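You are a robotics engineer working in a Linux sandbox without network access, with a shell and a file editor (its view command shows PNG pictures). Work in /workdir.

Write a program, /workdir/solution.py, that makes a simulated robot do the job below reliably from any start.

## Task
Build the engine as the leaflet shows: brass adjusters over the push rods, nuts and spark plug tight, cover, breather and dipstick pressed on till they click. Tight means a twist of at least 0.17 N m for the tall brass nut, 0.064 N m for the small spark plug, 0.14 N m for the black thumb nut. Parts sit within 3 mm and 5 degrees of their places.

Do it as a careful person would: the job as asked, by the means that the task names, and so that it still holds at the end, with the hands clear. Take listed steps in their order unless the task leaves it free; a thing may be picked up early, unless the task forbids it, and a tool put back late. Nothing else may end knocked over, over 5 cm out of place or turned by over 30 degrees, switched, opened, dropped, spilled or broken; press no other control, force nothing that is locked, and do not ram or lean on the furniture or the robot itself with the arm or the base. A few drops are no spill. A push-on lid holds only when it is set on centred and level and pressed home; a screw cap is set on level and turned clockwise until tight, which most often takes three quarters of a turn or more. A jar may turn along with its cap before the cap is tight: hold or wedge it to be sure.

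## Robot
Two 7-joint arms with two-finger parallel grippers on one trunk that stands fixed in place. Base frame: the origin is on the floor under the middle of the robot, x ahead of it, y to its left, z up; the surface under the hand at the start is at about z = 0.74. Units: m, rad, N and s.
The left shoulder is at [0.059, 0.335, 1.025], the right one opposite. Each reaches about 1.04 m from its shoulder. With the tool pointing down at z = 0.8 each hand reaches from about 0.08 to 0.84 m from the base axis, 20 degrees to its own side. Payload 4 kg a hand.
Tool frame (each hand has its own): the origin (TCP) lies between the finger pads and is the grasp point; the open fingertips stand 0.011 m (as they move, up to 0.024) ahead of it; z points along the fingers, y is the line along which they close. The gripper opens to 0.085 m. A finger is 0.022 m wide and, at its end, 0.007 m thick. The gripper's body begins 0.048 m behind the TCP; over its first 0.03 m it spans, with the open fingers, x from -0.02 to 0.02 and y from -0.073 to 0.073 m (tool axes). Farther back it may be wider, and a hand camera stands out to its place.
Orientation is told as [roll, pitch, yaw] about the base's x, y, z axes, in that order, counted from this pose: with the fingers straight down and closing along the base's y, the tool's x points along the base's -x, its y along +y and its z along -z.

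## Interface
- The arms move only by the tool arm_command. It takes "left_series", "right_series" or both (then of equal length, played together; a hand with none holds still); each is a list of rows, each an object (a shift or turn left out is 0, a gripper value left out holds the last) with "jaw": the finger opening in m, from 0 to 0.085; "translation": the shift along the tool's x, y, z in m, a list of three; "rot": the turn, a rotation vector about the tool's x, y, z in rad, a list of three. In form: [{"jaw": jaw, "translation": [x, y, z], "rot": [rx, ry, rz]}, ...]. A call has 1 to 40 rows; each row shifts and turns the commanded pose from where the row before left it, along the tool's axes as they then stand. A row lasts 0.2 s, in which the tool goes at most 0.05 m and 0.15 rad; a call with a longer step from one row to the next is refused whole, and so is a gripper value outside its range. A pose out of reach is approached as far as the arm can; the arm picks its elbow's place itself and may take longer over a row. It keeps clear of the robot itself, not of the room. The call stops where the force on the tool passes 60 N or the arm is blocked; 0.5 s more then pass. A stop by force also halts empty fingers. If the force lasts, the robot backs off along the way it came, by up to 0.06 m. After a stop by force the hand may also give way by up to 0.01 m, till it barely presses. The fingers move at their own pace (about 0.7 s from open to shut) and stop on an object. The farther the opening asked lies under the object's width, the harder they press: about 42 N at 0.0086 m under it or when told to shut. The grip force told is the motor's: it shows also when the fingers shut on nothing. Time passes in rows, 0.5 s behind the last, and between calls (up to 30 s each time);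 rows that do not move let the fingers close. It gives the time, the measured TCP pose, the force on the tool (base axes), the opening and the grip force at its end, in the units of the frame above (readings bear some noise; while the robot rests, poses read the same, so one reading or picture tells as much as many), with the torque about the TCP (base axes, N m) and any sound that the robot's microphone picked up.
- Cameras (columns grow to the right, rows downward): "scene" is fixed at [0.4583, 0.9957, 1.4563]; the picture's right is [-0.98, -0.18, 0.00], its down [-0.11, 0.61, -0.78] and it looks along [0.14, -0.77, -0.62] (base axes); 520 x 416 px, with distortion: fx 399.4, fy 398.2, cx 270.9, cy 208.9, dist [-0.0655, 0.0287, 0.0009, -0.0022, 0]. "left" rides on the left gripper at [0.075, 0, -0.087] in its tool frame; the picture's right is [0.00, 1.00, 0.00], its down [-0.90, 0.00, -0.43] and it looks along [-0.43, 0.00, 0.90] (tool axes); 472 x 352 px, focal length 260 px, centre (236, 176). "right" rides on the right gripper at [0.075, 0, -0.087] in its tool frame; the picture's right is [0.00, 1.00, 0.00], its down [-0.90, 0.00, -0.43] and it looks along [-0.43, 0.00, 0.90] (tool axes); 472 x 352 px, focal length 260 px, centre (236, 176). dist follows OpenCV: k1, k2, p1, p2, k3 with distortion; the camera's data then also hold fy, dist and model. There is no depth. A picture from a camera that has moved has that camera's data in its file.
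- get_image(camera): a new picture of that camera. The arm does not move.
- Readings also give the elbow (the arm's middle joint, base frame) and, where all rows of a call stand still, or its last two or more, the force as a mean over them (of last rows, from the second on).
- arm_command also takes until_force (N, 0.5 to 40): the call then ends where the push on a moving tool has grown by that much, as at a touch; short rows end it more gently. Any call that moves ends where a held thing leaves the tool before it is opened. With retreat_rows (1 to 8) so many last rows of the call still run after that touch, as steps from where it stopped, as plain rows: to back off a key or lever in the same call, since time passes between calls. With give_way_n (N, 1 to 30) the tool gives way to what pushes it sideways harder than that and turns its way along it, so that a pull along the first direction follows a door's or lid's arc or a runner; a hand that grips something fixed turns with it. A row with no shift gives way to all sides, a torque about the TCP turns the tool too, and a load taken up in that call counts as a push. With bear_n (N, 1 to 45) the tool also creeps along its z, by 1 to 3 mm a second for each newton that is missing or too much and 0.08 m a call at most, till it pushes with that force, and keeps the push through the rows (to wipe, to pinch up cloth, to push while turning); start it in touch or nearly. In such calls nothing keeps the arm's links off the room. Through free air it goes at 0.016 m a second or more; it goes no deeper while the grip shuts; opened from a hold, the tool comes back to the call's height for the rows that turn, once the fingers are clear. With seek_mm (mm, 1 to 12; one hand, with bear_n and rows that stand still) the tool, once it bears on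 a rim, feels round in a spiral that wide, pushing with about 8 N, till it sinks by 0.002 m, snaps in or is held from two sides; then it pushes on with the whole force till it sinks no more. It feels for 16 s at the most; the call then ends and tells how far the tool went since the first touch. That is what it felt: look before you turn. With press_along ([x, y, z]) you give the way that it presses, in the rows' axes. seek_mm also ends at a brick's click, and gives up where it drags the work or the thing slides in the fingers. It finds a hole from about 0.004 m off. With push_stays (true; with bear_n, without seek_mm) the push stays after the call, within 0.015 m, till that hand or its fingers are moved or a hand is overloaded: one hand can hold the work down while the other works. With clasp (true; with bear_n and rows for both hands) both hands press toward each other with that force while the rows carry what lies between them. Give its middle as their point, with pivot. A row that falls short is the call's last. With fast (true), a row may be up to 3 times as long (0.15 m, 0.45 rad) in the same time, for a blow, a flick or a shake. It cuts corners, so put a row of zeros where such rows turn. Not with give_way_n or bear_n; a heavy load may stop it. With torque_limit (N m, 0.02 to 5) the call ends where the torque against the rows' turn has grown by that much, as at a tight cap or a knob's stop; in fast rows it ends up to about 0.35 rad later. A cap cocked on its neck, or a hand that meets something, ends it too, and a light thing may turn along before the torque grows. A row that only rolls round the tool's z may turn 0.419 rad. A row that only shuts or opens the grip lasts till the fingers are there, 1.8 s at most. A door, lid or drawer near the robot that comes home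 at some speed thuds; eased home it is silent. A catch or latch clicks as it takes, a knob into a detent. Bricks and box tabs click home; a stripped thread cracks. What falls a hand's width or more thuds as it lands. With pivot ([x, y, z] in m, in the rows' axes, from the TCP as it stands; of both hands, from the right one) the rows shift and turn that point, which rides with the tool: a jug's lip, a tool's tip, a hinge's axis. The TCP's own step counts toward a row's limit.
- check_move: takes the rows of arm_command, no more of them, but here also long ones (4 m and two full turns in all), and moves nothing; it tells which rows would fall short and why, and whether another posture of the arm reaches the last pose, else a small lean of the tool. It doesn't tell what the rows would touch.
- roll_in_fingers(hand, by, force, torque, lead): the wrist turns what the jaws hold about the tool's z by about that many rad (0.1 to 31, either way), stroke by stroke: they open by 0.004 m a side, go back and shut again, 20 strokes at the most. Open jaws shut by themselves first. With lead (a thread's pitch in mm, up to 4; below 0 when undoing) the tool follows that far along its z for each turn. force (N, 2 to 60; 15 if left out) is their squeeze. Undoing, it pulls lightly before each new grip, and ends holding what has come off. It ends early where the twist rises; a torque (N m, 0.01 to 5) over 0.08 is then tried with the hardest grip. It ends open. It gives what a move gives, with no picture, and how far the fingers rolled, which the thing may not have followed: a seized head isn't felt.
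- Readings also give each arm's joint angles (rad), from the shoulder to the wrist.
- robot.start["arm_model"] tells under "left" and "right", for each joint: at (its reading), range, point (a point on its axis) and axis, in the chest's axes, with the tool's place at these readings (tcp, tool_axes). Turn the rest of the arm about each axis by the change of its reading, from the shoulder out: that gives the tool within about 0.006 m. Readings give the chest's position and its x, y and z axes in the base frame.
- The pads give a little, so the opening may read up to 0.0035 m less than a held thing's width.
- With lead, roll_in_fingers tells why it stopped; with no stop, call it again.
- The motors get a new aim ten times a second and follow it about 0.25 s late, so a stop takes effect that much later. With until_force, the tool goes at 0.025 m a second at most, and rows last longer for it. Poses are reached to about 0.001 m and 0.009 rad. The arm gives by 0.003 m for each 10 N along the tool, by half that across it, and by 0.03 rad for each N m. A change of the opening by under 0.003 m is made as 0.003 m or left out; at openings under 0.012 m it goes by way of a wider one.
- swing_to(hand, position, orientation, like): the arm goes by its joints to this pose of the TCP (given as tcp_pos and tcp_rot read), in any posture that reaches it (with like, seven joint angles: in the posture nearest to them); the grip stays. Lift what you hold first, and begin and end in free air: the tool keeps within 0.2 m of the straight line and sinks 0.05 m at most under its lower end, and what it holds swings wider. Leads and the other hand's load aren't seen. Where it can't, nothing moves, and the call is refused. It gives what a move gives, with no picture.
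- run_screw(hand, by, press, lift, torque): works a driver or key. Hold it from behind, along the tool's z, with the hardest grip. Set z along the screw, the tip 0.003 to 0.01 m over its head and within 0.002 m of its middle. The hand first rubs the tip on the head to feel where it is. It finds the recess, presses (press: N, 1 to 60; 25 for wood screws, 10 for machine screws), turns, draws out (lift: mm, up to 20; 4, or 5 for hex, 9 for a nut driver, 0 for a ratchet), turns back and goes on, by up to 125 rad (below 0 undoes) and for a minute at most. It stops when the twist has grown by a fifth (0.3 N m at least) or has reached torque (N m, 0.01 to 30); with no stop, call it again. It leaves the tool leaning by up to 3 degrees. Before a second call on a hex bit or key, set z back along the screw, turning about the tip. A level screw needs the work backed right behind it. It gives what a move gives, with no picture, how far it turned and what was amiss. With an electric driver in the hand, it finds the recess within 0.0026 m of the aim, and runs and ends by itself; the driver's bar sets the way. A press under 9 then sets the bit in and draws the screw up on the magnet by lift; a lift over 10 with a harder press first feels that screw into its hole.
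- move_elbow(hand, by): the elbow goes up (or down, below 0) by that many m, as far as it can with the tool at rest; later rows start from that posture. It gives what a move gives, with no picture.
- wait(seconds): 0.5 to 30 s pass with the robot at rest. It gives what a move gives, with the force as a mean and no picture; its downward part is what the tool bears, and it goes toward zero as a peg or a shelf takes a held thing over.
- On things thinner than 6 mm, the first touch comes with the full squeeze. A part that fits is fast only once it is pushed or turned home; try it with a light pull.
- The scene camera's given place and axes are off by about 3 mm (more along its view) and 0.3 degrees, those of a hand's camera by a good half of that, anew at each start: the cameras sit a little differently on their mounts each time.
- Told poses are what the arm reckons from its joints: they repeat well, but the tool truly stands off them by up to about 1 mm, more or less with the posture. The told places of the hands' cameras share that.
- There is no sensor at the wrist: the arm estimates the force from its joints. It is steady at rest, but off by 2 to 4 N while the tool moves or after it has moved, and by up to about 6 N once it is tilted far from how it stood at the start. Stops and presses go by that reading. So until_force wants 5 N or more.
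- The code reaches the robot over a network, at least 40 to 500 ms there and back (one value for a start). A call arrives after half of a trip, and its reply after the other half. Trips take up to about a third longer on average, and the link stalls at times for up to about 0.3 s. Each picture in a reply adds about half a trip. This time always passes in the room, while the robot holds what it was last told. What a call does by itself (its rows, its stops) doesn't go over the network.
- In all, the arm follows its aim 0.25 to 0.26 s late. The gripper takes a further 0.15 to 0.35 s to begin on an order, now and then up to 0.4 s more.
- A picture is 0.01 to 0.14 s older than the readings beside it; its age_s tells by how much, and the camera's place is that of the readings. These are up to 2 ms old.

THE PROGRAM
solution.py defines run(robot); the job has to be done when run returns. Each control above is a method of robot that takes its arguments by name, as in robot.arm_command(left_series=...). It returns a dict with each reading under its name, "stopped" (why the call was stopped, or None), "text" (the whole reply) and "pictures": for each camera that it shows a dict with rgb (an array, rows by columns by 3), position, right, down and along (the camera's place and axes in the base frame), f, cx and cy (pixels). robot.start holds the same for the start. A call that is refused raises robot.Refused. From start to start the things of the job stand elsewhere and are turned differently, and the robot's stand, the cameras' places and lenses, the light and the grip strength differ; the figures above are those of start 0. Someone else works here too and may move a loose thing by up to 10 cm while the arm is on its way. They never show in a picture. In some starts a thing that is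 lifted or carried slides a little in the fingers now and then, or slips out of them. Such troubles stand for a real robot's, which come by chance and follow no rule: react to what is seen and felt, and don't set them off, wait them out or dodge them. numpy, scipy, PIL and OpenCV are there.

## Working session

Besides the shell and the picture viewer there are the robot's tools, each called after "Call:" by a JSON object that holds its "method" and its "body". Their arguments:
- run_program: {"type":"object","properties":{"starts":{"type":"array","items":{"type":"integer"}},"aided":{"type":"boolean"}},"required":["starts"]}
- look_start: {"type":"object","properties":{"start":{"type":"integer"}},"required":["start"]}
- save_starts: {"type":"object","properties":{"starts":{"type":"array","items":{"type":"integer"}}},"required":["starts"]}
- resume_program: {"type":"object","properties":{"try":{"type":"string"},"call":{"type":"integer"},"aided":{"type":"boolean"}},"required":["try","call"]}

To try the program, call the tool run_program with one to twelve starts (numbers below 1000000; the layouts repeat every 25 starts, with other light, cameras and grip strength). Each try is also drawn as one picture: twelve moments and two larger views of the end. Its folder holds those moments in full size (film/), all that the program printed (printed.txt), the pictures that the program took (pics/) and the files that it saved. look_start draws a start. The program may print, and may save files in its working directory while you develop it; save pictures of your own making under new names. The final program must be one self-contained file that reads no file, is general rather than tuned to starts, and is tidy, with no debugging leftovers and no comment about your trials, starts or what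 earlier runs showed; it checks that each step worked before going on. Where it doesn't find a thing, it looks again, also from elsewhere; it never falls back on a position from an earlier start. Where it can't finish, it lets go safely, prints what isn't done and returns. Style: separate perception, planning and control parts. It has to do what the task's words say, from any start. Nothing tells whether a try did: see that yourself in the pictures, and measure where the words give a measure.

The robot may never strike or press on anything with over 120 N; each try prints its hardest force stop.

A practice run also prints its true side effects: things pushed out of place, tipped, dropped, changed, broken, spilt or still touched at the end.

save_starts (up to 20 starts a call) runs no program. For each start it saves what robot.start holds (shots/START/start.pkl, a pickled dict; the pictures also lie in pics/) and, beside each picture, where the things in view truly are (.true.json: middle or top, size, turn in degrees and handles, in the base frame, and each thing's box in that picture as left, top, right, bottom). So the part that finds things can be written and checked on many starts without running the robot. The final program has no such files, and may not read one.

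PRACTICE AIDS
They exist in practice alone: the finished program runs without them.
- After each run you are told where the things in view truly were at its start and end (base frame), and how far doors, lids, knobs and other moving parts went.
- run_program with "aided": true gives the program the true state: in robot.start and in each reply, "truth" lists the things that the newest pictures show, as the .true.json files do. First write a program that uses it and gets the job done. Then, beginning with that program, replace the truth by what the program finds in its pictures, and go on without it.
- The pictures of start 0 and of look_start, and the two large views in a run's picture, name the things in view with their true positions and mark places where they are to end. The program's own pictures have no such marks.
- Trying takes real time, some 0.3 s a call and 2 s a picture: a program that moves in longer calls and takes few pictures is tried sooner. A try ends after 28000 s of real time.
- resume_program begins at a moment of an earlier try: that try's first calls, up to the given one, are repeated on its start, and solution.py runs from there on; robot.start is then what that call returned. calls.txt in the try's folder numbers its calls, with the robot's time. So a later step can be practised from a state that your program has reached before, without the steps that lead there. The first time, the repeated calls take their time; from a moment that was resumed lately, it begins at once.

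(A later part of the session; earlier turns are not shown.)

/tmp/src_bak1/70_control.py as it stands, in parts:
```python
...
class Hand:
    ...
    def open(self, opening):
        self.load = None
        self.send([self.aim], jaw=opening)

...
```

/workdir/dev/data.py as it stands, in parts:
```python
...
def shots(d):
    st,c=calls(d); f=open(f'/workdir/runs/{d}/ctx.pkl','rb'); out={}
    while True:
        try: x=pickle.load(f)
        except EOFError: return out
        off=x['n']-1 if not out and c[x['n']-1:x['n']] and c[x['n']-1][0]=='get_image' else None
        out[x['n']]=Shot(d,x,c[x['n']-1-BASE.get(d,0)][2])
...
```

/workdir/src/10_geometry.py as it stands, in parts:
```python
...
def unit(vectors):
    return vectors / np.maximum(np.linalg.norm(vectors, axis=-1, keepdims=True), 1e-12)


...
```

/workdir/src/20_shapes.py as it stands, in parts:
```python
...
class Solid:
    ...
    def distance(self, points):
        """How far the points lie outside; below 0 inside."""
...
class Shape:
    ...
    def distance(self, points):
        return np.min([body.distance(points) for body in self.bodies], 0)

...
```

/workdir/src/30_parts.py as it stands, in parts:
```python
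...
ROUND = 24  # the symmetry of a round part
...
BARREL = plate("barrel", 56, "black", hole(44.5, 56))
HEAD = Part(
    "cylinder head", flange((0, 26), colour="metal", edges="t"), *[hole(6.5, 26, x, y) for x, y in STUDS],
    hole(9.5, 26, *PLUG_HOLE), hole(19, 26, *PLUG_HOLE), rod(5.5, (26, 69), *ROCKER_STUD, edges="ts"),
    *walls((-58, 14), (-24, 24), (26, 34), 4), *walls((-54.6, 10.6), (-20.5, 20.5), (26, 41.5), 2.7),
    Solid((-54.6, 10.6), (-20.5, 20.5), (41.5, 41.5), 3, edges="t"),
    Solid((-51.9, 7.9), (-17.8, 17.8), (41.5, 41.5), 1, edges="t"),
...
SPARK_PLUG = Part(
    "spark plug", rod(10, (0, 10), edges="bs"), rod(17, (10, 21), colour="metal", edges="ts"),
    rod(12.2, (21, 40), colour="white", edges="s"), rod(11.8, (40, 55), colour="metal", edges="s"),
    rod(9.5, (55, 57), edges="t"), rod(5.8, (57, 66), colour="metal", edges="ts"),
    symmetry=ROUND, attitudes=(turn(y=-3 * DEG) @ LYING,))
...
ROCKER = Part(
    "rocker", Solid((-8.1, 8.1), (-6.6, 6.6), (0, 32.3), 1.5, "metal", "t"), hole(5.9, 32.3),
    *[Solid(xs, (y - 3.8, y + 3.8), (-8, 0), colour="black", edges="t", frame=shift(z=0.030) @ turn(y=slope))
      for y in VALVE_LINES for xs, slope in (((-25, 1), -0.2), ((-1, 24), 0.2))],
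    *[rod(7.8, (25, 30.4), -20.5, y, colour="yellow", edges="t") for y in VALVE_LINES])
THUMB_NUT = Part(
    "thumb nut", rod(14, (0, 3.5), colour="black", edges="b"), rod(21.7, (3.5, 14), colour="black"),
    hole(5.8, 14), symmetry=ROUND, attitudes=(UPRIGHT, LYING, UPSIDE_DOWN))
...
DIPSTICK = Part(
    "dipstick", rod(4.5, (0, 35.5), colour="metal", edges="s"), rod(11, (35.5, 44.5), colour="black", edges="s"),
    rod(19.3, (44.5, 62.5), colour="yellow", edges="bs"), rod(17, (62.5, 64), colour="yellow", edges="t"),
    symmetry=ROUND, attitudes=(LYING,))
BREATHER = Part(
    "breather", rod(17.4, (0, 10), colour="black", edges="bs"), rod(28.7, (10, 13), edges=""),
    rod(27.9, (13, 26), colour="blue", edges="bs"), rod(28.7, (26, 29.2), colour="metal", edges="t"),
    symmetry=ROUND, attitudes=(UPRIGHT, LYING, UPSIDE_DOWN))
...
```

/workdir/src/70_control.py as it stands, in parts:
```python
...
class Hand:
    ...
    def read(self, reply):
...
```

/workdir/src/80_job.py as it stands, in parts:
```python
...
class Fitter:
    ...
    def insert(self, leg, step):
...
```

```bash
cd /workdir/runs; sed -n '/ 382   747    search/,$p' 043_start134/log.txt | sed 's/stops so far: [0-9]*//' | grep -v "\[''\]" | cut -c1-170 | awk '{k=$4 $5 $6; if (/check_move/) {c++; if (c>2) next} else c=0; print}' | head -70; sed -n '382,412p' 043_start134/calls.txt | cut -c1-120
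```

```text
 382   747    search -> barrel [170.5 284.7 740.0] tilt 0 T[10.5  7.3  0. ] tilt 0/0
 393   777    reconsider -> True barrel [172.1 285.3 740.0] moved [-9.8 -7.6  0. ] score 0.80 T[ 0.8 -0.3  0. ] tilt 0/0
 393   777    TROUBLE in choose Trouble no barrel is in sight and within reach
 394   777      ! check_move ['right hand would fall short: row 3, 4, 5, 6, 7 (row 3: the arm would meet the other arm; short by 0.012 m and 0.07 rad; no clear posture re
 395   777      ! check_move ['right hand would fall short: row 18, 19 (row 18: the arm would meet the other arm; short by 0.009 m and 0.017 rad; no clear posture reaches
 401   777    swing_home right
 404   793      ! check_move ['right hand would fall short: row 38 (row 38: the arm would meet the other arm; short by 0.029 m and 0.017 rad; no clear posture reaches the
 405   793      ! check_move ['right hand would fall short: row 38 (row 38: the arm would meet the other arm; short by 0.029 m and 0.035 rad; no clear posture reaches the
 411   793    TROUBLE in _fly Trouble the right arm finds no way there
 412   793      ! check_move ['right hand would fall short: row 37, 38 (row 37: the arm would meet the other arm; short by 0.014 m and 0.017 rad; no clear posture reaches
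 413   793      ! check_move ['right hand would fall short: row 37, 38 (row 37: the arm would meet the other arm; short by 0.016 m and 0.0 rad; no clear posture reaches t
 419   793    swing_home right
 422   795      ! check_move ['right hand would fall short: row 37, 38 (row 37: the arm would meet the other arm; short by 0.016 m and 0.017 rad; no clear posture reaches
 423   795      ! check_move ['right hand would fall short: row 37, 38 (row 37: the arm would meet the other arm; short by 0.016 m and 0.0 rad; no clear posture reaches t
 429   795    TROUBLE in _fly Trouble the right arm finds no way there
 432   804   take_stock [166.8 280.7 740. ] ['barrel']
 432   804    search -> barrel [169.5 286.0 740.0] tilt 0 T[-1.7 -0.7  0. ] tilt 0/0
 433   808       ! move_elbow ['', 'by 0.04']
 442   817    reconsider -> True barrel [172.2 285.8 740.0] moved [ 2.7 -0.1  0. ] score 0.81 T[ 1.  -0.8  0. ] tilt 0/0
 442   817    TROUBLE in choose Trouble no barrel is in sight and within reach
 445   825   take_stock [167.  281.2 740. ] ['barrel']
 445   825    search -> barrel [169.9 285.9 740.0] tilt 0 T[-1.3 -0.8  0. ] tilt 0/0
 454   840    reconsider -> True barrel [172.5 286.3 740.0] moved [2.6 0.5 0. ] score 0.81 T[ 1.3 -0.3  0. ] tilt 0/0
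 454   840    TROUBLE in choose Trouble no barrel is in sight and within reach
 457   848   take_stock [167.3 281.7 740. ] ['barrel']
 457   848    search -> barrel [170.1 286.1 740.0] tilt 0 T[-2.1 -0.6  0. ] tilt 0/0
 466   863    reconsider -> True barrel [172.7 286.6 740.0] moved [2.6 0.5 0. ] score 0.80 T[ 0.5 -0.1  0. ] tilt 0/0
 466   863    TROUBLE in choose Trouble no barrel is in sight and within reach
 466   863  TROUBLE in fit Trouble the barrel could not be fitted
 466   863 GIVEN UP the barrel could not be fitted
 468   875 END real 903 cpu 156
382 747.3 s get_image
383 758.7 s check_move
384 764.8 s arm_command
385 764.9 s check_move
386 772.9 s arm_command
387 772.9 s get_image
388 773.0 s check_move
389 775.0 s arm_command
390 775.0 s get_image
391 775.2 s check_move
392 777.1 s arm_command
393 777.2 s get_image
394 781.1 s check_move
395 781.2 s check_move
396 781.2 s check_move
397 781.3 s check_move
398 781.3 s check_move
399 781.4 s check_move
400 781.5 s check_move
401 781.5 s check_move
402 785.3 s arm_command
403 792.6 s swing_to
404 792.7 s check_move
405 792.9 s check_move
406 792.9 s check_move
407 793.0 s check_move
408 793.0 s check_move
409 793.1 s check_move
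410 793.1 s check_move
411 793.2 s check_move
412 793.3 s check_move
```

View /workdir/runs/043_start134/film.png

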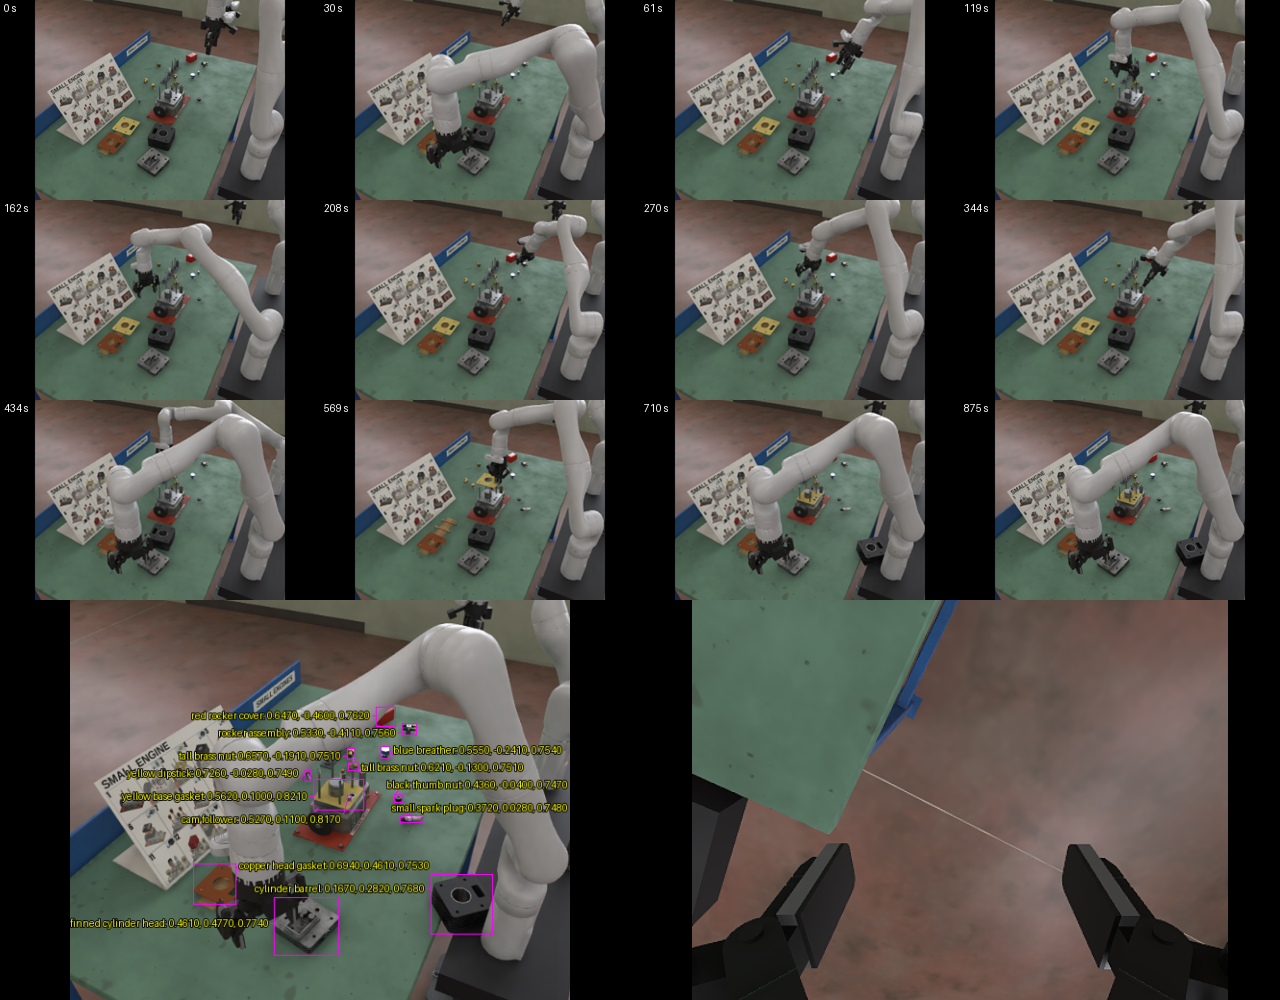

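```bash
cd /workdir; cp -r src /tmp/src_bak5; cat dev/t_clutter.py dev/data.py dev/t_recon.py dev/t_fallen.py dev/ctxhook.py dev/truthlib.py; grep -h "search ->" runs/04[03]_*/log.txt | sed 's/.*search -> //' | tr ';' '\n' | awk '{$1=$1};1' | python3 -c "
import sys,re
import numpy as np
for l in sys.stdin:
    m=re.match(r'(.*?) \[(.*?)\] tilt (\d+)( T\[(.*?)\])?',l)
    if not m: continue
    e=np.linalg.norm([float(x) for x in m.group(5).split()]) if m.group(5) else -1
    if e>15 or e<0: print(m.group(1),m.group(2),m.group(3),round(e))
" | sort | uniq | head -70
```

```text
exec(open('/workdir/dev/show.py').read())
import re
for d in sys.argv[1:]:
    f,first,truth=first_survey(d); S=shots(d); s0=min(k for k,s in S.items() if s.loose); things=S[s0].fixed+S[s0].loose
    done=set()
    for n,s in S.items():
        if s.stack[0]!='look_for': continue
        b=s.bench(); pic=s.pic; spot=pic.eye+pic.camera[:3,2]*(pic.eye[2]-TABLE)/-pic.camera[2,2]
        for part in b.missing():
            if part in GASKETS or (part,round(spot[0]*15),round(spot[1]*15)) in done: continue
            done.add((part,round(spot[0]*15),round(spot[1]*15)))
            out=[]
            for x in b._sightings(part,1,[pic],spot,(.15,.15))[:4]:
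                if x.score<.33: continue
                m=apply(x.pose,part.middle); t=s.true(part,m); e=np.linalg.norm(m-t['centre'])*1e3 if t else 999
                v=View(first,[t for t in things if t in S[s0].fixed]).best_for(part,x.pose)
                out.append('%s %.2f first %.2f'%('TRUE' if e<14 else '(%d %d %d)'%tuple(m*1e3),x.score,v.settle(part,x.pose,2*MM,.05).score))
            print(d[-3:],n,part.name,out,flush=True)
"""dataset of the pictures in traced runs, rebuilt with the current src"""
exec(open('/workdir/dev/replay.py').read()); loadsrc(globals()); exec(open('/workdir/dev/truthlib.py').read())
np.set_printoptions(suppress=True,precision=1,linewidth=200)
PARTS={p.name:p for p in Bench.SEARCH_ORDER}
class Shot:
    def __init__(s,d,x,o):
        s.d=d; s.__dict__.update(x); s.o=o; s.truth=o.get('truth') or []
        T=lambda l:[Thing(PARTS[n],P) for n,P in l or []]
        s.fixed,s.loose=T(s.fixed),T(s.loose); s.load=s.load and (Load(PARTS[s.load[0]],*s.load[1:]) if len(s.load)>2 else T([s.load])[0]); s.part=STEPS[s.step].part if s.step is not None else None
    @cached_property
    def pic(s):
        c=Camera(); c.__dict__.update(s.cam); return c.picture(dec(s.o)['pictures'][s.side],s.opening)
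    def bench(s):
        b=Bench(); b.fixed,b.loose=list(s.fixed),list(s.loose); return b
    def true(s,part,near):
        tr=[t for t in s.truth if any(k in t['name'] and v[0] is part for k,v in SH.items())]
        return min(tr,key=lambda t:np.linalg.norm(near-t['centre']),default=None)
def shots(d):
    st,c=calls(d); f=open(f'/workdir/runs/{d}/ctx.pkl','rb'); out={}
    while True:
        try: x=pickle.load(f)
        except EOFError: return out
        off=x['n']-1 if not out and c[x['n']-1:x['n']] and c[x['n']-1][0]=='get_image' else None
        out[x['n']]=Shot(d,x,c[x['n']-1-BASE.get(d,0)][2])
BASE={}
exec(open('/workdir/dev/show.py').read())
import time
S=shots('040_start104')
def tilt(P): return math.degrees(math.acos(np.clip(P[2,2],-1,1)))
for part,xy,ns in ((FOLLOWER,(436,180),(112,131,153)),(FOLLOWER,(436,180),(190,131,115)),(THUMB_NUT,(422,-12),(214,922,925)),(BASE_GASKET,(745,194),(248,256,259)),(BASE_GASKET,(745,194),(259,262,265)),(HEAD_GASKET,(713,353),(309,312,315)),(NUT,(689,150),(392,423,518)),(NUT,(689,150),(512,515,518)),
      (NUT,(726,230),(503,506,509)),(SPARK_PLUG,(703,-41),(649,652,655))):
    s=S[ns[-1]]; b=s.bench(); b.loose=[t for t in b.loose if not (t.shape is part and np.linalg.norm(t.middle[:2]*1e3-xy)<40)]
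    b.fixed=[t for t in b.fixed if t.shape is not BASE_GASKET or part is NUT]
    th=Thing(part,shift(*np.array([*xy,740])*1e-3)@part.rests[0]); b.loose.append(th); t0=time.time()
    ok=b.reconsider(th,[S[n].pic for n in ns]); tr=s.true(part,th.middle) or S[ns[0]].true(part,th.middle)
    def d(x): return '%.2f t%.0f %s'%(x.score,tilt(x.pose),(apply(x.pose,part.middle)-tr['centre'])*1e3)
    print(part.name,ns,ok,'true tilt',tr['tilt'],'%.1fs'%(time.time()-t0)); print('   level',[d(x) for x in b.debug[0][:5]]); print('   free',[d(x) for _,x in b.debug[1][1:]])
"""plans for parts dropped at random places"""
exec(open('/workdir/dev/t_route.py').read().split("for s in map")[0])
rng=np.random.default_rng(int(sys.argv[2]))
want=sys.argv[1].split(',')
for s in range(100,112):
    r=R(); r.start=survey(s)[0]; f=Fitter(r); B=f.bench; out=[]
    for n,P in pickle.load(open(f'/tmp/bench{s}.pkl','rb')): (B.fixed if PARTS[n] in B.FIXTURES else B.loose).append(Thing(PARTS[n],P))
    B.remember([]); seen_=set()
    for step in STEPS:
        part=step.part; goal=raised(B.seat(step),step.travel); th=f.loose(part)[0]
        if any(w in part.name for w in want) and part not in seen_:
            seen_.add(part); keep={t:t.pose for t in B.loose}; home=th.middle
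            while True:
                xy=home+rng.uniform(0,1)*(goal[:3,3]-home)+rng.normal(0,.04,3); k=rng.integers(len(part.rests)); P=shift(*xy[:2],TABLE)@turn(z=rng.uniform(0,6.3))@part.rests[k]
                if min(o.distance(apply(P,part.skin)).min() for o in B.things(th))>0: break
            th.pose=P; others=[t for t in f.loose(part) if t is not th]; [B.loose.remove(t) for t in others]; txt='%s r%d:'%(part.name.split()[-1][:4],k)
            for k in range(6):
                try: leg=f.choose(part,raised(goal,step.drop))
                except Trouble as e: txt+='NONE(gap %.0f)'%(min(o.distance(apply(P,part.skin)).min() for o in B.fixed)*1e3); B.loose.append(th); break
                txt+='%s%s(%s w%.0f c%.0f)'%('' if leg.thing is th else '!'+leg.thing.shape.name,leg.hand.side[0],desc(leg.take.place@leg.hold.tool),leg.hold.width*1e3,leg.cost)
                if leg.final: break
                leg.thing.pose=leg.leave.resting
            else: txt+='LOOP'
            B.loose+=others
            for t,P in keep.items(): t.pose=P
            out.append(txt)
        B.loose.remove(th); B.fixed.append(Thing(part,B.seat(step)))
    print(s,' | '.join(out),flush=True)
import sys as _sys
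_CTX = open(globals().get('CTXFILE', 'ctx.pkl'), 'wb')
_pic0 = Hand.picture
def _ctx_picture(h):
    r = _pic0(h); f = _S['f']; fr = _sys._getframe(1); names = []
    while fr: names.append(fr.f_code.co_name); fr = fr.f_back
    ser = lambda ts: [(t.shape.name, t.pose.copy()) for t in ts]
    _pk.dump(dict(n=_S['n'], side=h.side, opening=h.opening, cam=dict(h.camera.__dict__), stack=[n for n in names if hasattr(Fitter, n)], step=f and min(len(STEPS) - len(f.to_do), len(STEPS) - 1),
                  load=h.load and (*ser([h.load])[0], h.load.pinch, h.load.down), fixed=f and ser(f.bench.fixed), loose=f and ser(f.bench.loose)), _CTX); _CTX.flush()
    return r
Hand.picture = _ctx_picture
SH={'follower':(FOLLOWER,0),'base gasket':(BASE_GASKET,7),'head gasket':(HEAD_GASKET,7),'barrel':(BARREL,7),'cylinder head':(HEAD,7),'brass nut':(NUT,0),'plug':(SPARK_PLUG,0),'push rod':(PUSH_ROD,0),'rocker assembly':(ROCKER,.5),'thumb':(THUMB_NUT,0),'cover':(COVER,0),'dipstick':(DIPSTICK,0),'breather':(BREATHER,0)}
def true_things(lists):
    T={}
    for l in lists:
        for t in l or []:
            if not any(k[0]==t['name'] and np.linalg.norm(np.subtract(k[1],t['centre']))<.004 for k in T): T[(t['name'],tuple(t['centre']))]=t
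    out=[]
    for t in T.values():
        k=[k for k in SH if k in t['name']]
        if not k: continue
        s,dx=SH[k[0]]
        if t['tilt']>45: P=shift(*t['centre'])@turn(z=t['yaw']*DEG)@turn(y=-90*DEG)@shift(*-s.middle)
        else: P=shift(*t['centre'][:2],t['foot_top_z'][0])@turn(z=(t['yaw']+90)*DEG)@shift(x=dx*MM)
        out.append((k[0],s,P))
    return out
def survey(s):
    st,v=pickle.load(open(f'/workdir/runs/033_start{s}/survey.pkl','rb'))
    return st,v,true_things([o['truth'] for o in v]+[st['truth']])
barrel 381.0 350.1 740.0 0 42
barrel 418.4 575.4 740.0 0 67
barrel 428.2 506.4 740.0 0 25
barrel 432.2 519.6 740.0 0 25
barrel 432.5 505.6 740.0 0 26
barrel 432.5 505.7 740.0 0 26
barrel 432.5 506.1 740.0 0 25
barrel 438.8 542.4 740.0 0 38
barrel 443.3 544.1 740.0 0 41
barrel 476.4 80.2 740.0 0 176
barrel 482.1 73.0 740.0 0 180
barrel 520.5 141.5 740.0 0 131
barrel 527.1 151.9 740.0 0 115
barrel 541.2 100.6 746.0 0 135
barrel 541.6 477.5 740.0 0 -1
barrel 543.5 184.4 740.0 0 108
barrel 545.0 117.1 740.0 0 137
barrel 553.4 190.6 740.0 0 104
barrel 565.8 197.1 746.0 0 111
barrel 576.3 255.6 746.0 0 127
barrel 579.0 183.8 746.2 0 95
barrel 627.0 111.7 746.0 0 132
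barrel 646.6 184.6 746.0 0 121
barrel 659.6 262.8 740.0 0 155
base gasket 520.7 100.8 752.0 0 126
base gasket 609.8 100.2 752.0 0 120
base gasket 688.2 107.3 752.0 0 169
brass nut 705.3 224.1 750.9 90 69
brass nut 725.7 229.8 750.9 90 78
brass nut 738.8 167.0 747.1 76 56
brass nut 744.7 244.0 750.9 90 105
brass nut 747.5 163.7 750.9 90 73
brass nut 758.6 159.0 747.1 76 58
brass nut 765.8 249.5 747.1 76 139
brass nut 778.0 184.4 747.1 76 98
brass nut 793.9 246.9 750.9 90 131
brass nut 800.0 234.0 747.1 76 135
brass nut 801.1 170.0 747.1 76 128
brass nut 802.4 193.2 747.1 76 126
breather 438.8 -37.7 740.0 0 -1
cam follower 494.6 44.6 746.0 0 93
cam follower 510.2 43.5 746.0 0 89
cam follower 512.3 33.4 751.8 90 98
cam follower 540.7 121.0 752.0 90 92
cam follower 544.2 195.8 746.2 0 74
cam follower 545.3 103.6 746.2 0 86
cam follower 545.3 98.0 746.2 0 90
cam follower 545.5 104.6 746.2 0 86
cam follower 545.6 193.7 746.2 0 73
cam follower 545.7 103.4 746.2 0 86
cam follower 547.5 143.7 746.2 0 66
cam follower 548.7 100.3 746.2 0 187
cam follower 548.7 193.7 746.2 0 72
cam follower 556.4 -37.9 746.0 0 94
cam follower 580.9 -151.6 745.8 90 312
cam follower 586.4 -32.8 751.8 90 166
cam follower 639.2 13.0 746.0 0 204
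cam follower 648.7 166.7 746.0 0 194
cam follower 684.3 -201.6 743.5 0 216
cam follower 691.3 -109.6 743.5 0 242
cam follower 693.4 -148.6 743.5 0 167
cam follower 712.9 -208.7 743.5 0 321
cylinder head 617.1 -61.7 746.0 0 449
cylinder head 625.3 -62.0 746.0 0 450
cylinder head 641.2 391.7 740.0 0 16
cylinder head 644.7 384.1 740.0 0 16
cylinder head 649.8 389.8 740.0 0 16
cylinder head 881.9 110.3 740.0 0 366
cylinder head 891.5 245.6 740.0 0 292
push rod 545.4 107.5 749.0 90 105
```

```bash
cd /workdir; cat > dev/t_hull.py <<'E'
exec(open('/workdir/dev/show.py').read())
from scipy.spatial import ConvexHull
for part in (ROCKER,HEAD,BARREL,DIPSTICK,SPARK_PLUG,BREATHER,THUMB_NUT):
    lo,hi=part.hull.min(0),part.hull.max(0); P=np.random.default_rng(0).uniform(lo,hi,(60000,3)); com=P[part.distance(P)<0].mean(0)
    H=part.hull[ConvexHull(part.hull).vertices]
    rng=np.random.default_rng(1); D=unit(rng.normal(size=(300,3))); res=Counter()
    for d in D:
        s=.05
        for it in range(400):
            c=unit(d+s*rng.normal(size=(40,3))); h=((H-com)@c.T).max(0); h0=((H-com)@d).max()
            if h.min()<h0: d=c[h.argmin()]
            else: s*=.7
            if s<1e-4: break
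        up=-d; tilt=math.degrees(math.acos(np.clip(up[2],-1,1))); az=math.degrees(math.atan2(up[1],up[0])) if 1<tilt<179 and part.symmetry!=ROUND else 0
        res[(round(tilt),round(az/3)*3,round(h0*1e3))]+=1
    print(part.name,com*1e3,res.most_common(12))
E
python3 dev/t_hull.py; python3 - <<'E'
import sys; sys.path.insert(0,'/workdir')
exec(open('/workdir/dev/show.py').read())
S=shots('043_start132'); print([(n,s.stack[0]) for n,s in S.items() if 329<n<400])
print([t for n,s in S.items() if 329<n<360 for t in s.truth if 'barrel' in t['name']][:1])
S=shots('043_start127'); print([(n,s.stack[0],[ (t['centre'],t['yaw']) for t in s.truth if 'cylinder head' in t['name']]) for n,s in S.items() if 352<n<430 and any('cylinder head' in t['name'] for t in s.truth)])
E
```

```text
rocker [-0.9 -0.1 19.8] [((180, 0, 12), 70), ((66, 90, 14), 47), ((66, -90, 14), 44), ((49, 0, 18), 39), ((90, 90, 14), 26), ((90, -90, 14), 25), ((51, -180, 19), 21), ((0, 0, 20), 16), ((51, 180, 19), 12)]
cylinder head [-7.6 -0.1 14.4] [((0, 0, 14), 138), ((147, 180, 39), 30), ((139, 90, 43), 27), ((139, -90, 43), 25), ((90, 0, 52), 19), ((90, 90, 52), 19), ((90, -90, 52), 15), ((147, -180, 39), 8), ((90, -180, 53), 7), ((137, 0, 52), 6), ((90, 180, 53), 6)]
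barrel [-6.8 -0.2 27.9] [((0, 0, 28), 102), ((180, 0, 28), 66), ((90, 90, 52), 37), ((90, 0, 53), 35), ((90, -90, 52), 28), ((90, 180, 53), 20), ((90, -180, 53), 12)]
dipstick [ 0.  -0.1 49.3] [((90, 0, 10), 283), ((180, 0, 15), 17)]
spark plug [ 0.   0.  28.1] [((94, 0, 8), 297), ((0, 0, 28), 3)]
breather [ 0.1 -0.1 17.1] [((90, 0, 14), 210), ((180, 0, 12), 51), ((0, 0, 17), 27), ((61, 0, 16), 12)]
thumb nut [ 0.  -0.1  7.9] [((90, 0, 11), 125), ((0, 0, 8), 112), ((180, 0, 6), 63)]
[(333, 'look_for'), (336, 'look_for'), (339, 'look_for'), (376, 'look_round'), (379, 'look_round'), (382, 'look_round'), (383, 'is_in_place'), (386, 'is_in_place'), (389, 'is_in_place'), (392, 'is_in_place')]
[{'name': 'cylinder barrel', 'centre': [0.429, 0.507, 0.792], 'size': [0.104, 0.106, 0.056], 'yaw': -14.0, 'tilt': 90, 'foot_top_z': [0.74, 0.844]}]
[(356, 'look_for', [([0.634, 0.387, 0.762], 103.0)]), (359, 'look_for', [([0.634, 0.387, 0.762], 103.0)]), (362, 'look_for', [([0.634, 0.387, 0.762], 103.0)]), (399, 'look_round', [([0.634, 0.387, 0.762], 103.0)]), (402, 'look_round', [([0.634, 0.387, 0.762], 103.0)]), (405, 'look_round', [([0.634, 0.387, 0.762], 103.0)]), (409, 'look_round', [([0.634, 0.387, 0.762], 103.0)]), (412, 'look_round', [([0.634, 0.387, 0.762], 103.0)]), (415, 'look_round', [([0.634, 0.387, 0.762], 103.0)]), (419, 'look_round', [([0.634, 0.387, 0.762], 103.0)]), (422, 'look_round', [([0.634, 0.387, 0.762], 103.0)]), (425, 'look_round', [([0.634, 0.387, 0.762], 103.0)]), (426, 'is_in_place', [([0.634, 0.387, 0.762], 103.0)]), (429, 'is_in_place', [([0.634, 0.387, 0.762], 103.0)])]
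```

```bash
cd /workdir; cat dev/ed.py; cat dev/x_gasket.py; cat dev/t_route.py; (python3 dev/t_route.py 100 101 102 103 104 105 > /tmp/route_a.txt 2>&1 & python3 dev/t_route.py 106 107 108 109 110 111 > /tmp/route_b.txt 2>&1; wait); cat /tmp/route_a.txt /tmp/route_b.txt > /tmp/route_before.txt; head -c 1500 /tmp/route_before.txt
```

```text
import glob
def sub(n,a,b):
    f,=glob.glob(f'/workdir/src/{n}_*.py'); s=open(f).read(); assert s.count(a)==1,(f,a,s.count(a)); open(f,'w').write(s.replace(a,b))
def between(n,a,b,new):
    """replaces from the start of a up to (not including) b"""
    f,=glob.glob(f'/workdir/src/{n}_*.py'); s=open(f).read(); assert s.count(a)==1,(f,a,s.count(a)); i=s.index(a); j=s.index(b,i+len(a)) if b else len(s); open(f,'w').write(s[:i]+new+s[j:])
def _xb(f):
    for hand in f.hands:
        with suppress(Trouble): hand.swing_home()
    f.get_acquainted(); _S['f'] = f
    b = f.bench; step = STEPS[4]
    g, = f.loose(HEAD_GASKET); spot = free_spots(b.things())[0]
    leg = f.router.leg(g, raised(b.seat(step), 0.01))
    if not leg: g, = f.loose(BASE_GASKET); leg = f.router.leg(g, raised(b.seat(step), 0.01))
    part = g.shape
    f.pick_up(leg, f.study(leg)); h = leg.hand
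    P = shift(*spot + [0.007, 0, 0.006]); f.set_down(leg, Grip(P, P, 0.015)); g.pose = shift(*spot + [0.007, 0, 0])
    tz = lambda: [(np.round(np.array(t['centre']) * 1e3, 1).tolist(), t['tilt']) for t in _S['truth'] if part.name in t['name']]
    for name, press, squeeze, pitch in (('45 soft', 8, 1.5, 45), ('20 soft', 8, 1.5, 20), ('55 soft', 8, 1.5, 57), ('45 full', 8, 10, 45)):
        b.reconsider(g, f.look_round(g, g.middle, 0.22))
        if g not in b.loose: _log('lost'); return
        _log('gasket', _d(g.pose), _terr(part, g.pose))
        hold = HOLDS[part][-1] if abs(wrap(heading(g.pose @ HOLDS[part][-1].tool) - heading(leg.take.place @ leg.hold.tool))) < 1.6 else HOLDS[part][-2]
        tool = g.pose @ hold.tool
        tip = tool @ shift(z=0.024); tool = tip @ turn(y=pitch * DEG) @ shift(11 * MM, 0, -0.024)
        if tool[2, 0] < 0: tool = tip @ turn(y=-pitch * DEG) @ shift(-11 * MM, 0, -0.024)
        if (tool @ CAMERA_MOUNT)[2, 3] < tool[2, 3] + 0.08: tool = tip @ turn(y=-pitch * DEG) @ shift(-11 * MM, 0, -0.024)
        pts = apply(tool, gripper_points(15)[0]); low = pts[pts[:, 2] < pts[:, 2].min() + 1e-4].mean(0); tool = shift(*tip[:3, 3] - low) @ tool
        f.travel(h, raised(tool, 0.03), 0.015); h.lower(raised(tool, 6 * MM), step=4 * MM); h.lower(raised(tool, -6 * MM), step=MM); _log('X touch rel %.1f' % ((h.height - tool[2, 3]) * 1e3), _tool(tool))
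        z0 = h.height
        if press: h.send([raised(h.aim, -(press - 5) * 0.3 * MM)] * 2)
        z1 = h.height
        o = h.call('arm_command', **{h.side + '_series': [{'jaw': max(hold.width - squeeze * MM, 0)}]}); h.jaw = 0; aim = h.aim; h.read(o); h.aim = aim
        _log('X', name, 'z %.1f %.1f %.1f' % (z0 * 1e3, z1 * 1e3, h.height * 1e3), 'w %.1f' % (h.opening * 1e3), 'gf', o[h.side + '_grasp_force'], 'F', o[h.side + '_contact_force'])
        h.send(glide(h.aim, raised(h.aim, 0.025), 4 * MM)); h.shot(); _log('X   lifted w %.1f' % (h.opening * 1e3), h.stopped, tz())
        if h.opening > 5 * MM and not h.stopped and tz() and tz()[0][0][2] > 748:
            h.send(glide(h.aim, raised(h.aim, 0.1), 0.03) + glide(raised(h.aim, 0.1), h.aim, 0.03)); h.shot(); _log('X   shaken w %.1f' % (h.opening * 1e3), h.stopped, tz())
            h.lower(raised(tool, MM), step=3 * MM)
        h.release(0.02)
Fitter.build = _xb
exec(open('/workdir/dev/t_plan.py').read().split("if __name__")[0])
PARTS={p.name:p for p in Bench.SEARCH_ORDER}
def desc(T): return '%d/%d'%(heading(T)/DEG,np.degrees(np.arctan2(-T[2,0],-T[2,2]))*-1)
for s in map(int,sys.argv[1:]):
    r=R(); r.start=survey(s)[0]; f=Fitter(r); B=f.bench; t0=time.time(); out=[]
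    for n,P in pickle.load(open(f'/tmp/bench{s}.pkl','rb')): (B.fixed if PARTS[n] in B.FIXTURES else B.loose).append(Thing(PARTS[n],P))
    B.remember([])
    for step in STEPS:
        goal=raised(B.seat(step),step.travel); txt=step.part.name.split()[-1][:4]+':'
        for k in range(4):
            try: leg=f.choose(step.part,raised(goal,step.drop))
            except Trouble as e: txt+='NONE'; B.loose.remove(f.loose(step.part)[0]); break
            txt+='%s%s(%s>%s c%.1f p%d,%d)'%('' if leg.thing.shape is step.part else '!'+leg.thing.shape.name,leg.hand.side[0],desc(leg.take.place@leg.hold.tool),desc(leg.leave.place@leg.hold.tool),leg.cost,round((leg.take.opening-leg.hold.width)*1e3),round((leg.leave.opening-leg.hold.width)*1e3))
            if leg.final: B.loose.remove(leg.thing); break
            leg.thing.pose=leg.leave.resting
        th=Thing(step.part,goal); room=Room(B.things()); B.fixed.append(th)
        try:
            if step.torque: h,T,o=screwing_grip(th,B.seat(step),room,f.hands); txt+=' s%s%s z%.0f'%(h.side[0],desc(T),(T[2,3]-fingertip(o-.01)-goal[2,3])*1e3)
            elif step.travel: h,T=pressing_pose(th,room,f.hands); txt+=' p%s%s'%(h.side[0],desc(T))
        except Trouble as e: txt+=' FAIL '+str(e)
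        th.pose=B.seat(step); out.append(txt)
    print(s,'%.0fs'%(time.time()-t0),' '.join(out),flush=True)
100 18s foll:l(90/29>-165/29 c2.0 p14,9) foll:l(0/0>89/0 c5.9 p5,5) gask:l(-87/0>-90/0 c0.6 p6,6) barr:l(81/0>-90/0 c0.6 p6,6) gask:l(86/0>89/0 c0.6 p6,6) head:l(43/0>179/0 c0.9 p14,14) nut:r(93/-30>-75/59 c4.2 p14,14) sl150/0 z17 nut:r(-138/-30>-60/59 c4.4 p14,14) sr-135/0 z17 nut:r(-144/15>119/15 c6.8 p14,14)r(119/-45>-75/45 c3.4 p14,14) sl150/0 z17 nut:l(-177/15>59/15 c7.1 p14,14)l(59/-45>74/45 c3.9 p14,14) sl150/0 z17 plug:r(104/14>-120/14 c0.7 p14,14) sl150/0 z41 rod:r(-15/-14>0/-14 c1.0 p14,14) rod:r(-30/-14>0/-14 c1.0 p14,14) rock:r(-142/14>179/14 c2.8 p14,9) nut:l(105/14>29/14 c0.5 p14,14) sl135/0 z3 cove:l(149/29>179/29 c3.4 p14,14) pl14/0 dips:r(-22/0>-60/90 c6.8 p14,14) pl29/0 brea:r(-15/14>-45/14 c0.4 p14,14) pr135/0
101 18s foll:l(90/29>-165/29 c2.0 p14,9) foll:r(-30/0>-75/0 c3.0 p14,5) gask:l(-88/0>-90/0 c0.6 p6,6) barr:l(59/0>89/0 c0.5 p6,6) gask:l(88/0>89/0 c0.6 p6,6) head:l(-44/0>0/0 c0.7 p14,14) nut:l(-92/-45>59/45 c3.8 p14,14) sl150/0 z17 nut:r(-107/-14>-60/75 c4.8 p14,14) sr-135/0 z17 nut:r(-159/0>-29/0 c6.4 p14,14)r(150/-45>-75/45 c3.4 p14,14) sl135/0 z17 nut:l(155/0>89/0 c10.5 p5,14)l(-90/-45>74/45 c3.6 p14,14) sl150/0 z17 plug:r(105/14>-120/14 c0.7 p14,14) sl150/0 z41 rod:r(-14/-14>0/-14 c1.0 p14,14) rod:r(-44/0>14/0 c1.0 p14,14) rock:r(-151/0>179/0 c3.0 p14,9) nut:r(-45/14>-90/14 c0.5 p14,14) sl135/0 z3 cove:r(128/14>179/14 c2.2 p14,14) pl14/0 dips:l(25/-30>-135/59 c5.3 p9,14) pl29/0 brea:r(-30/14>-45/14 c0.4 p14,14) pr135/0
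102 16s foll:r(-59/29>-164/
```

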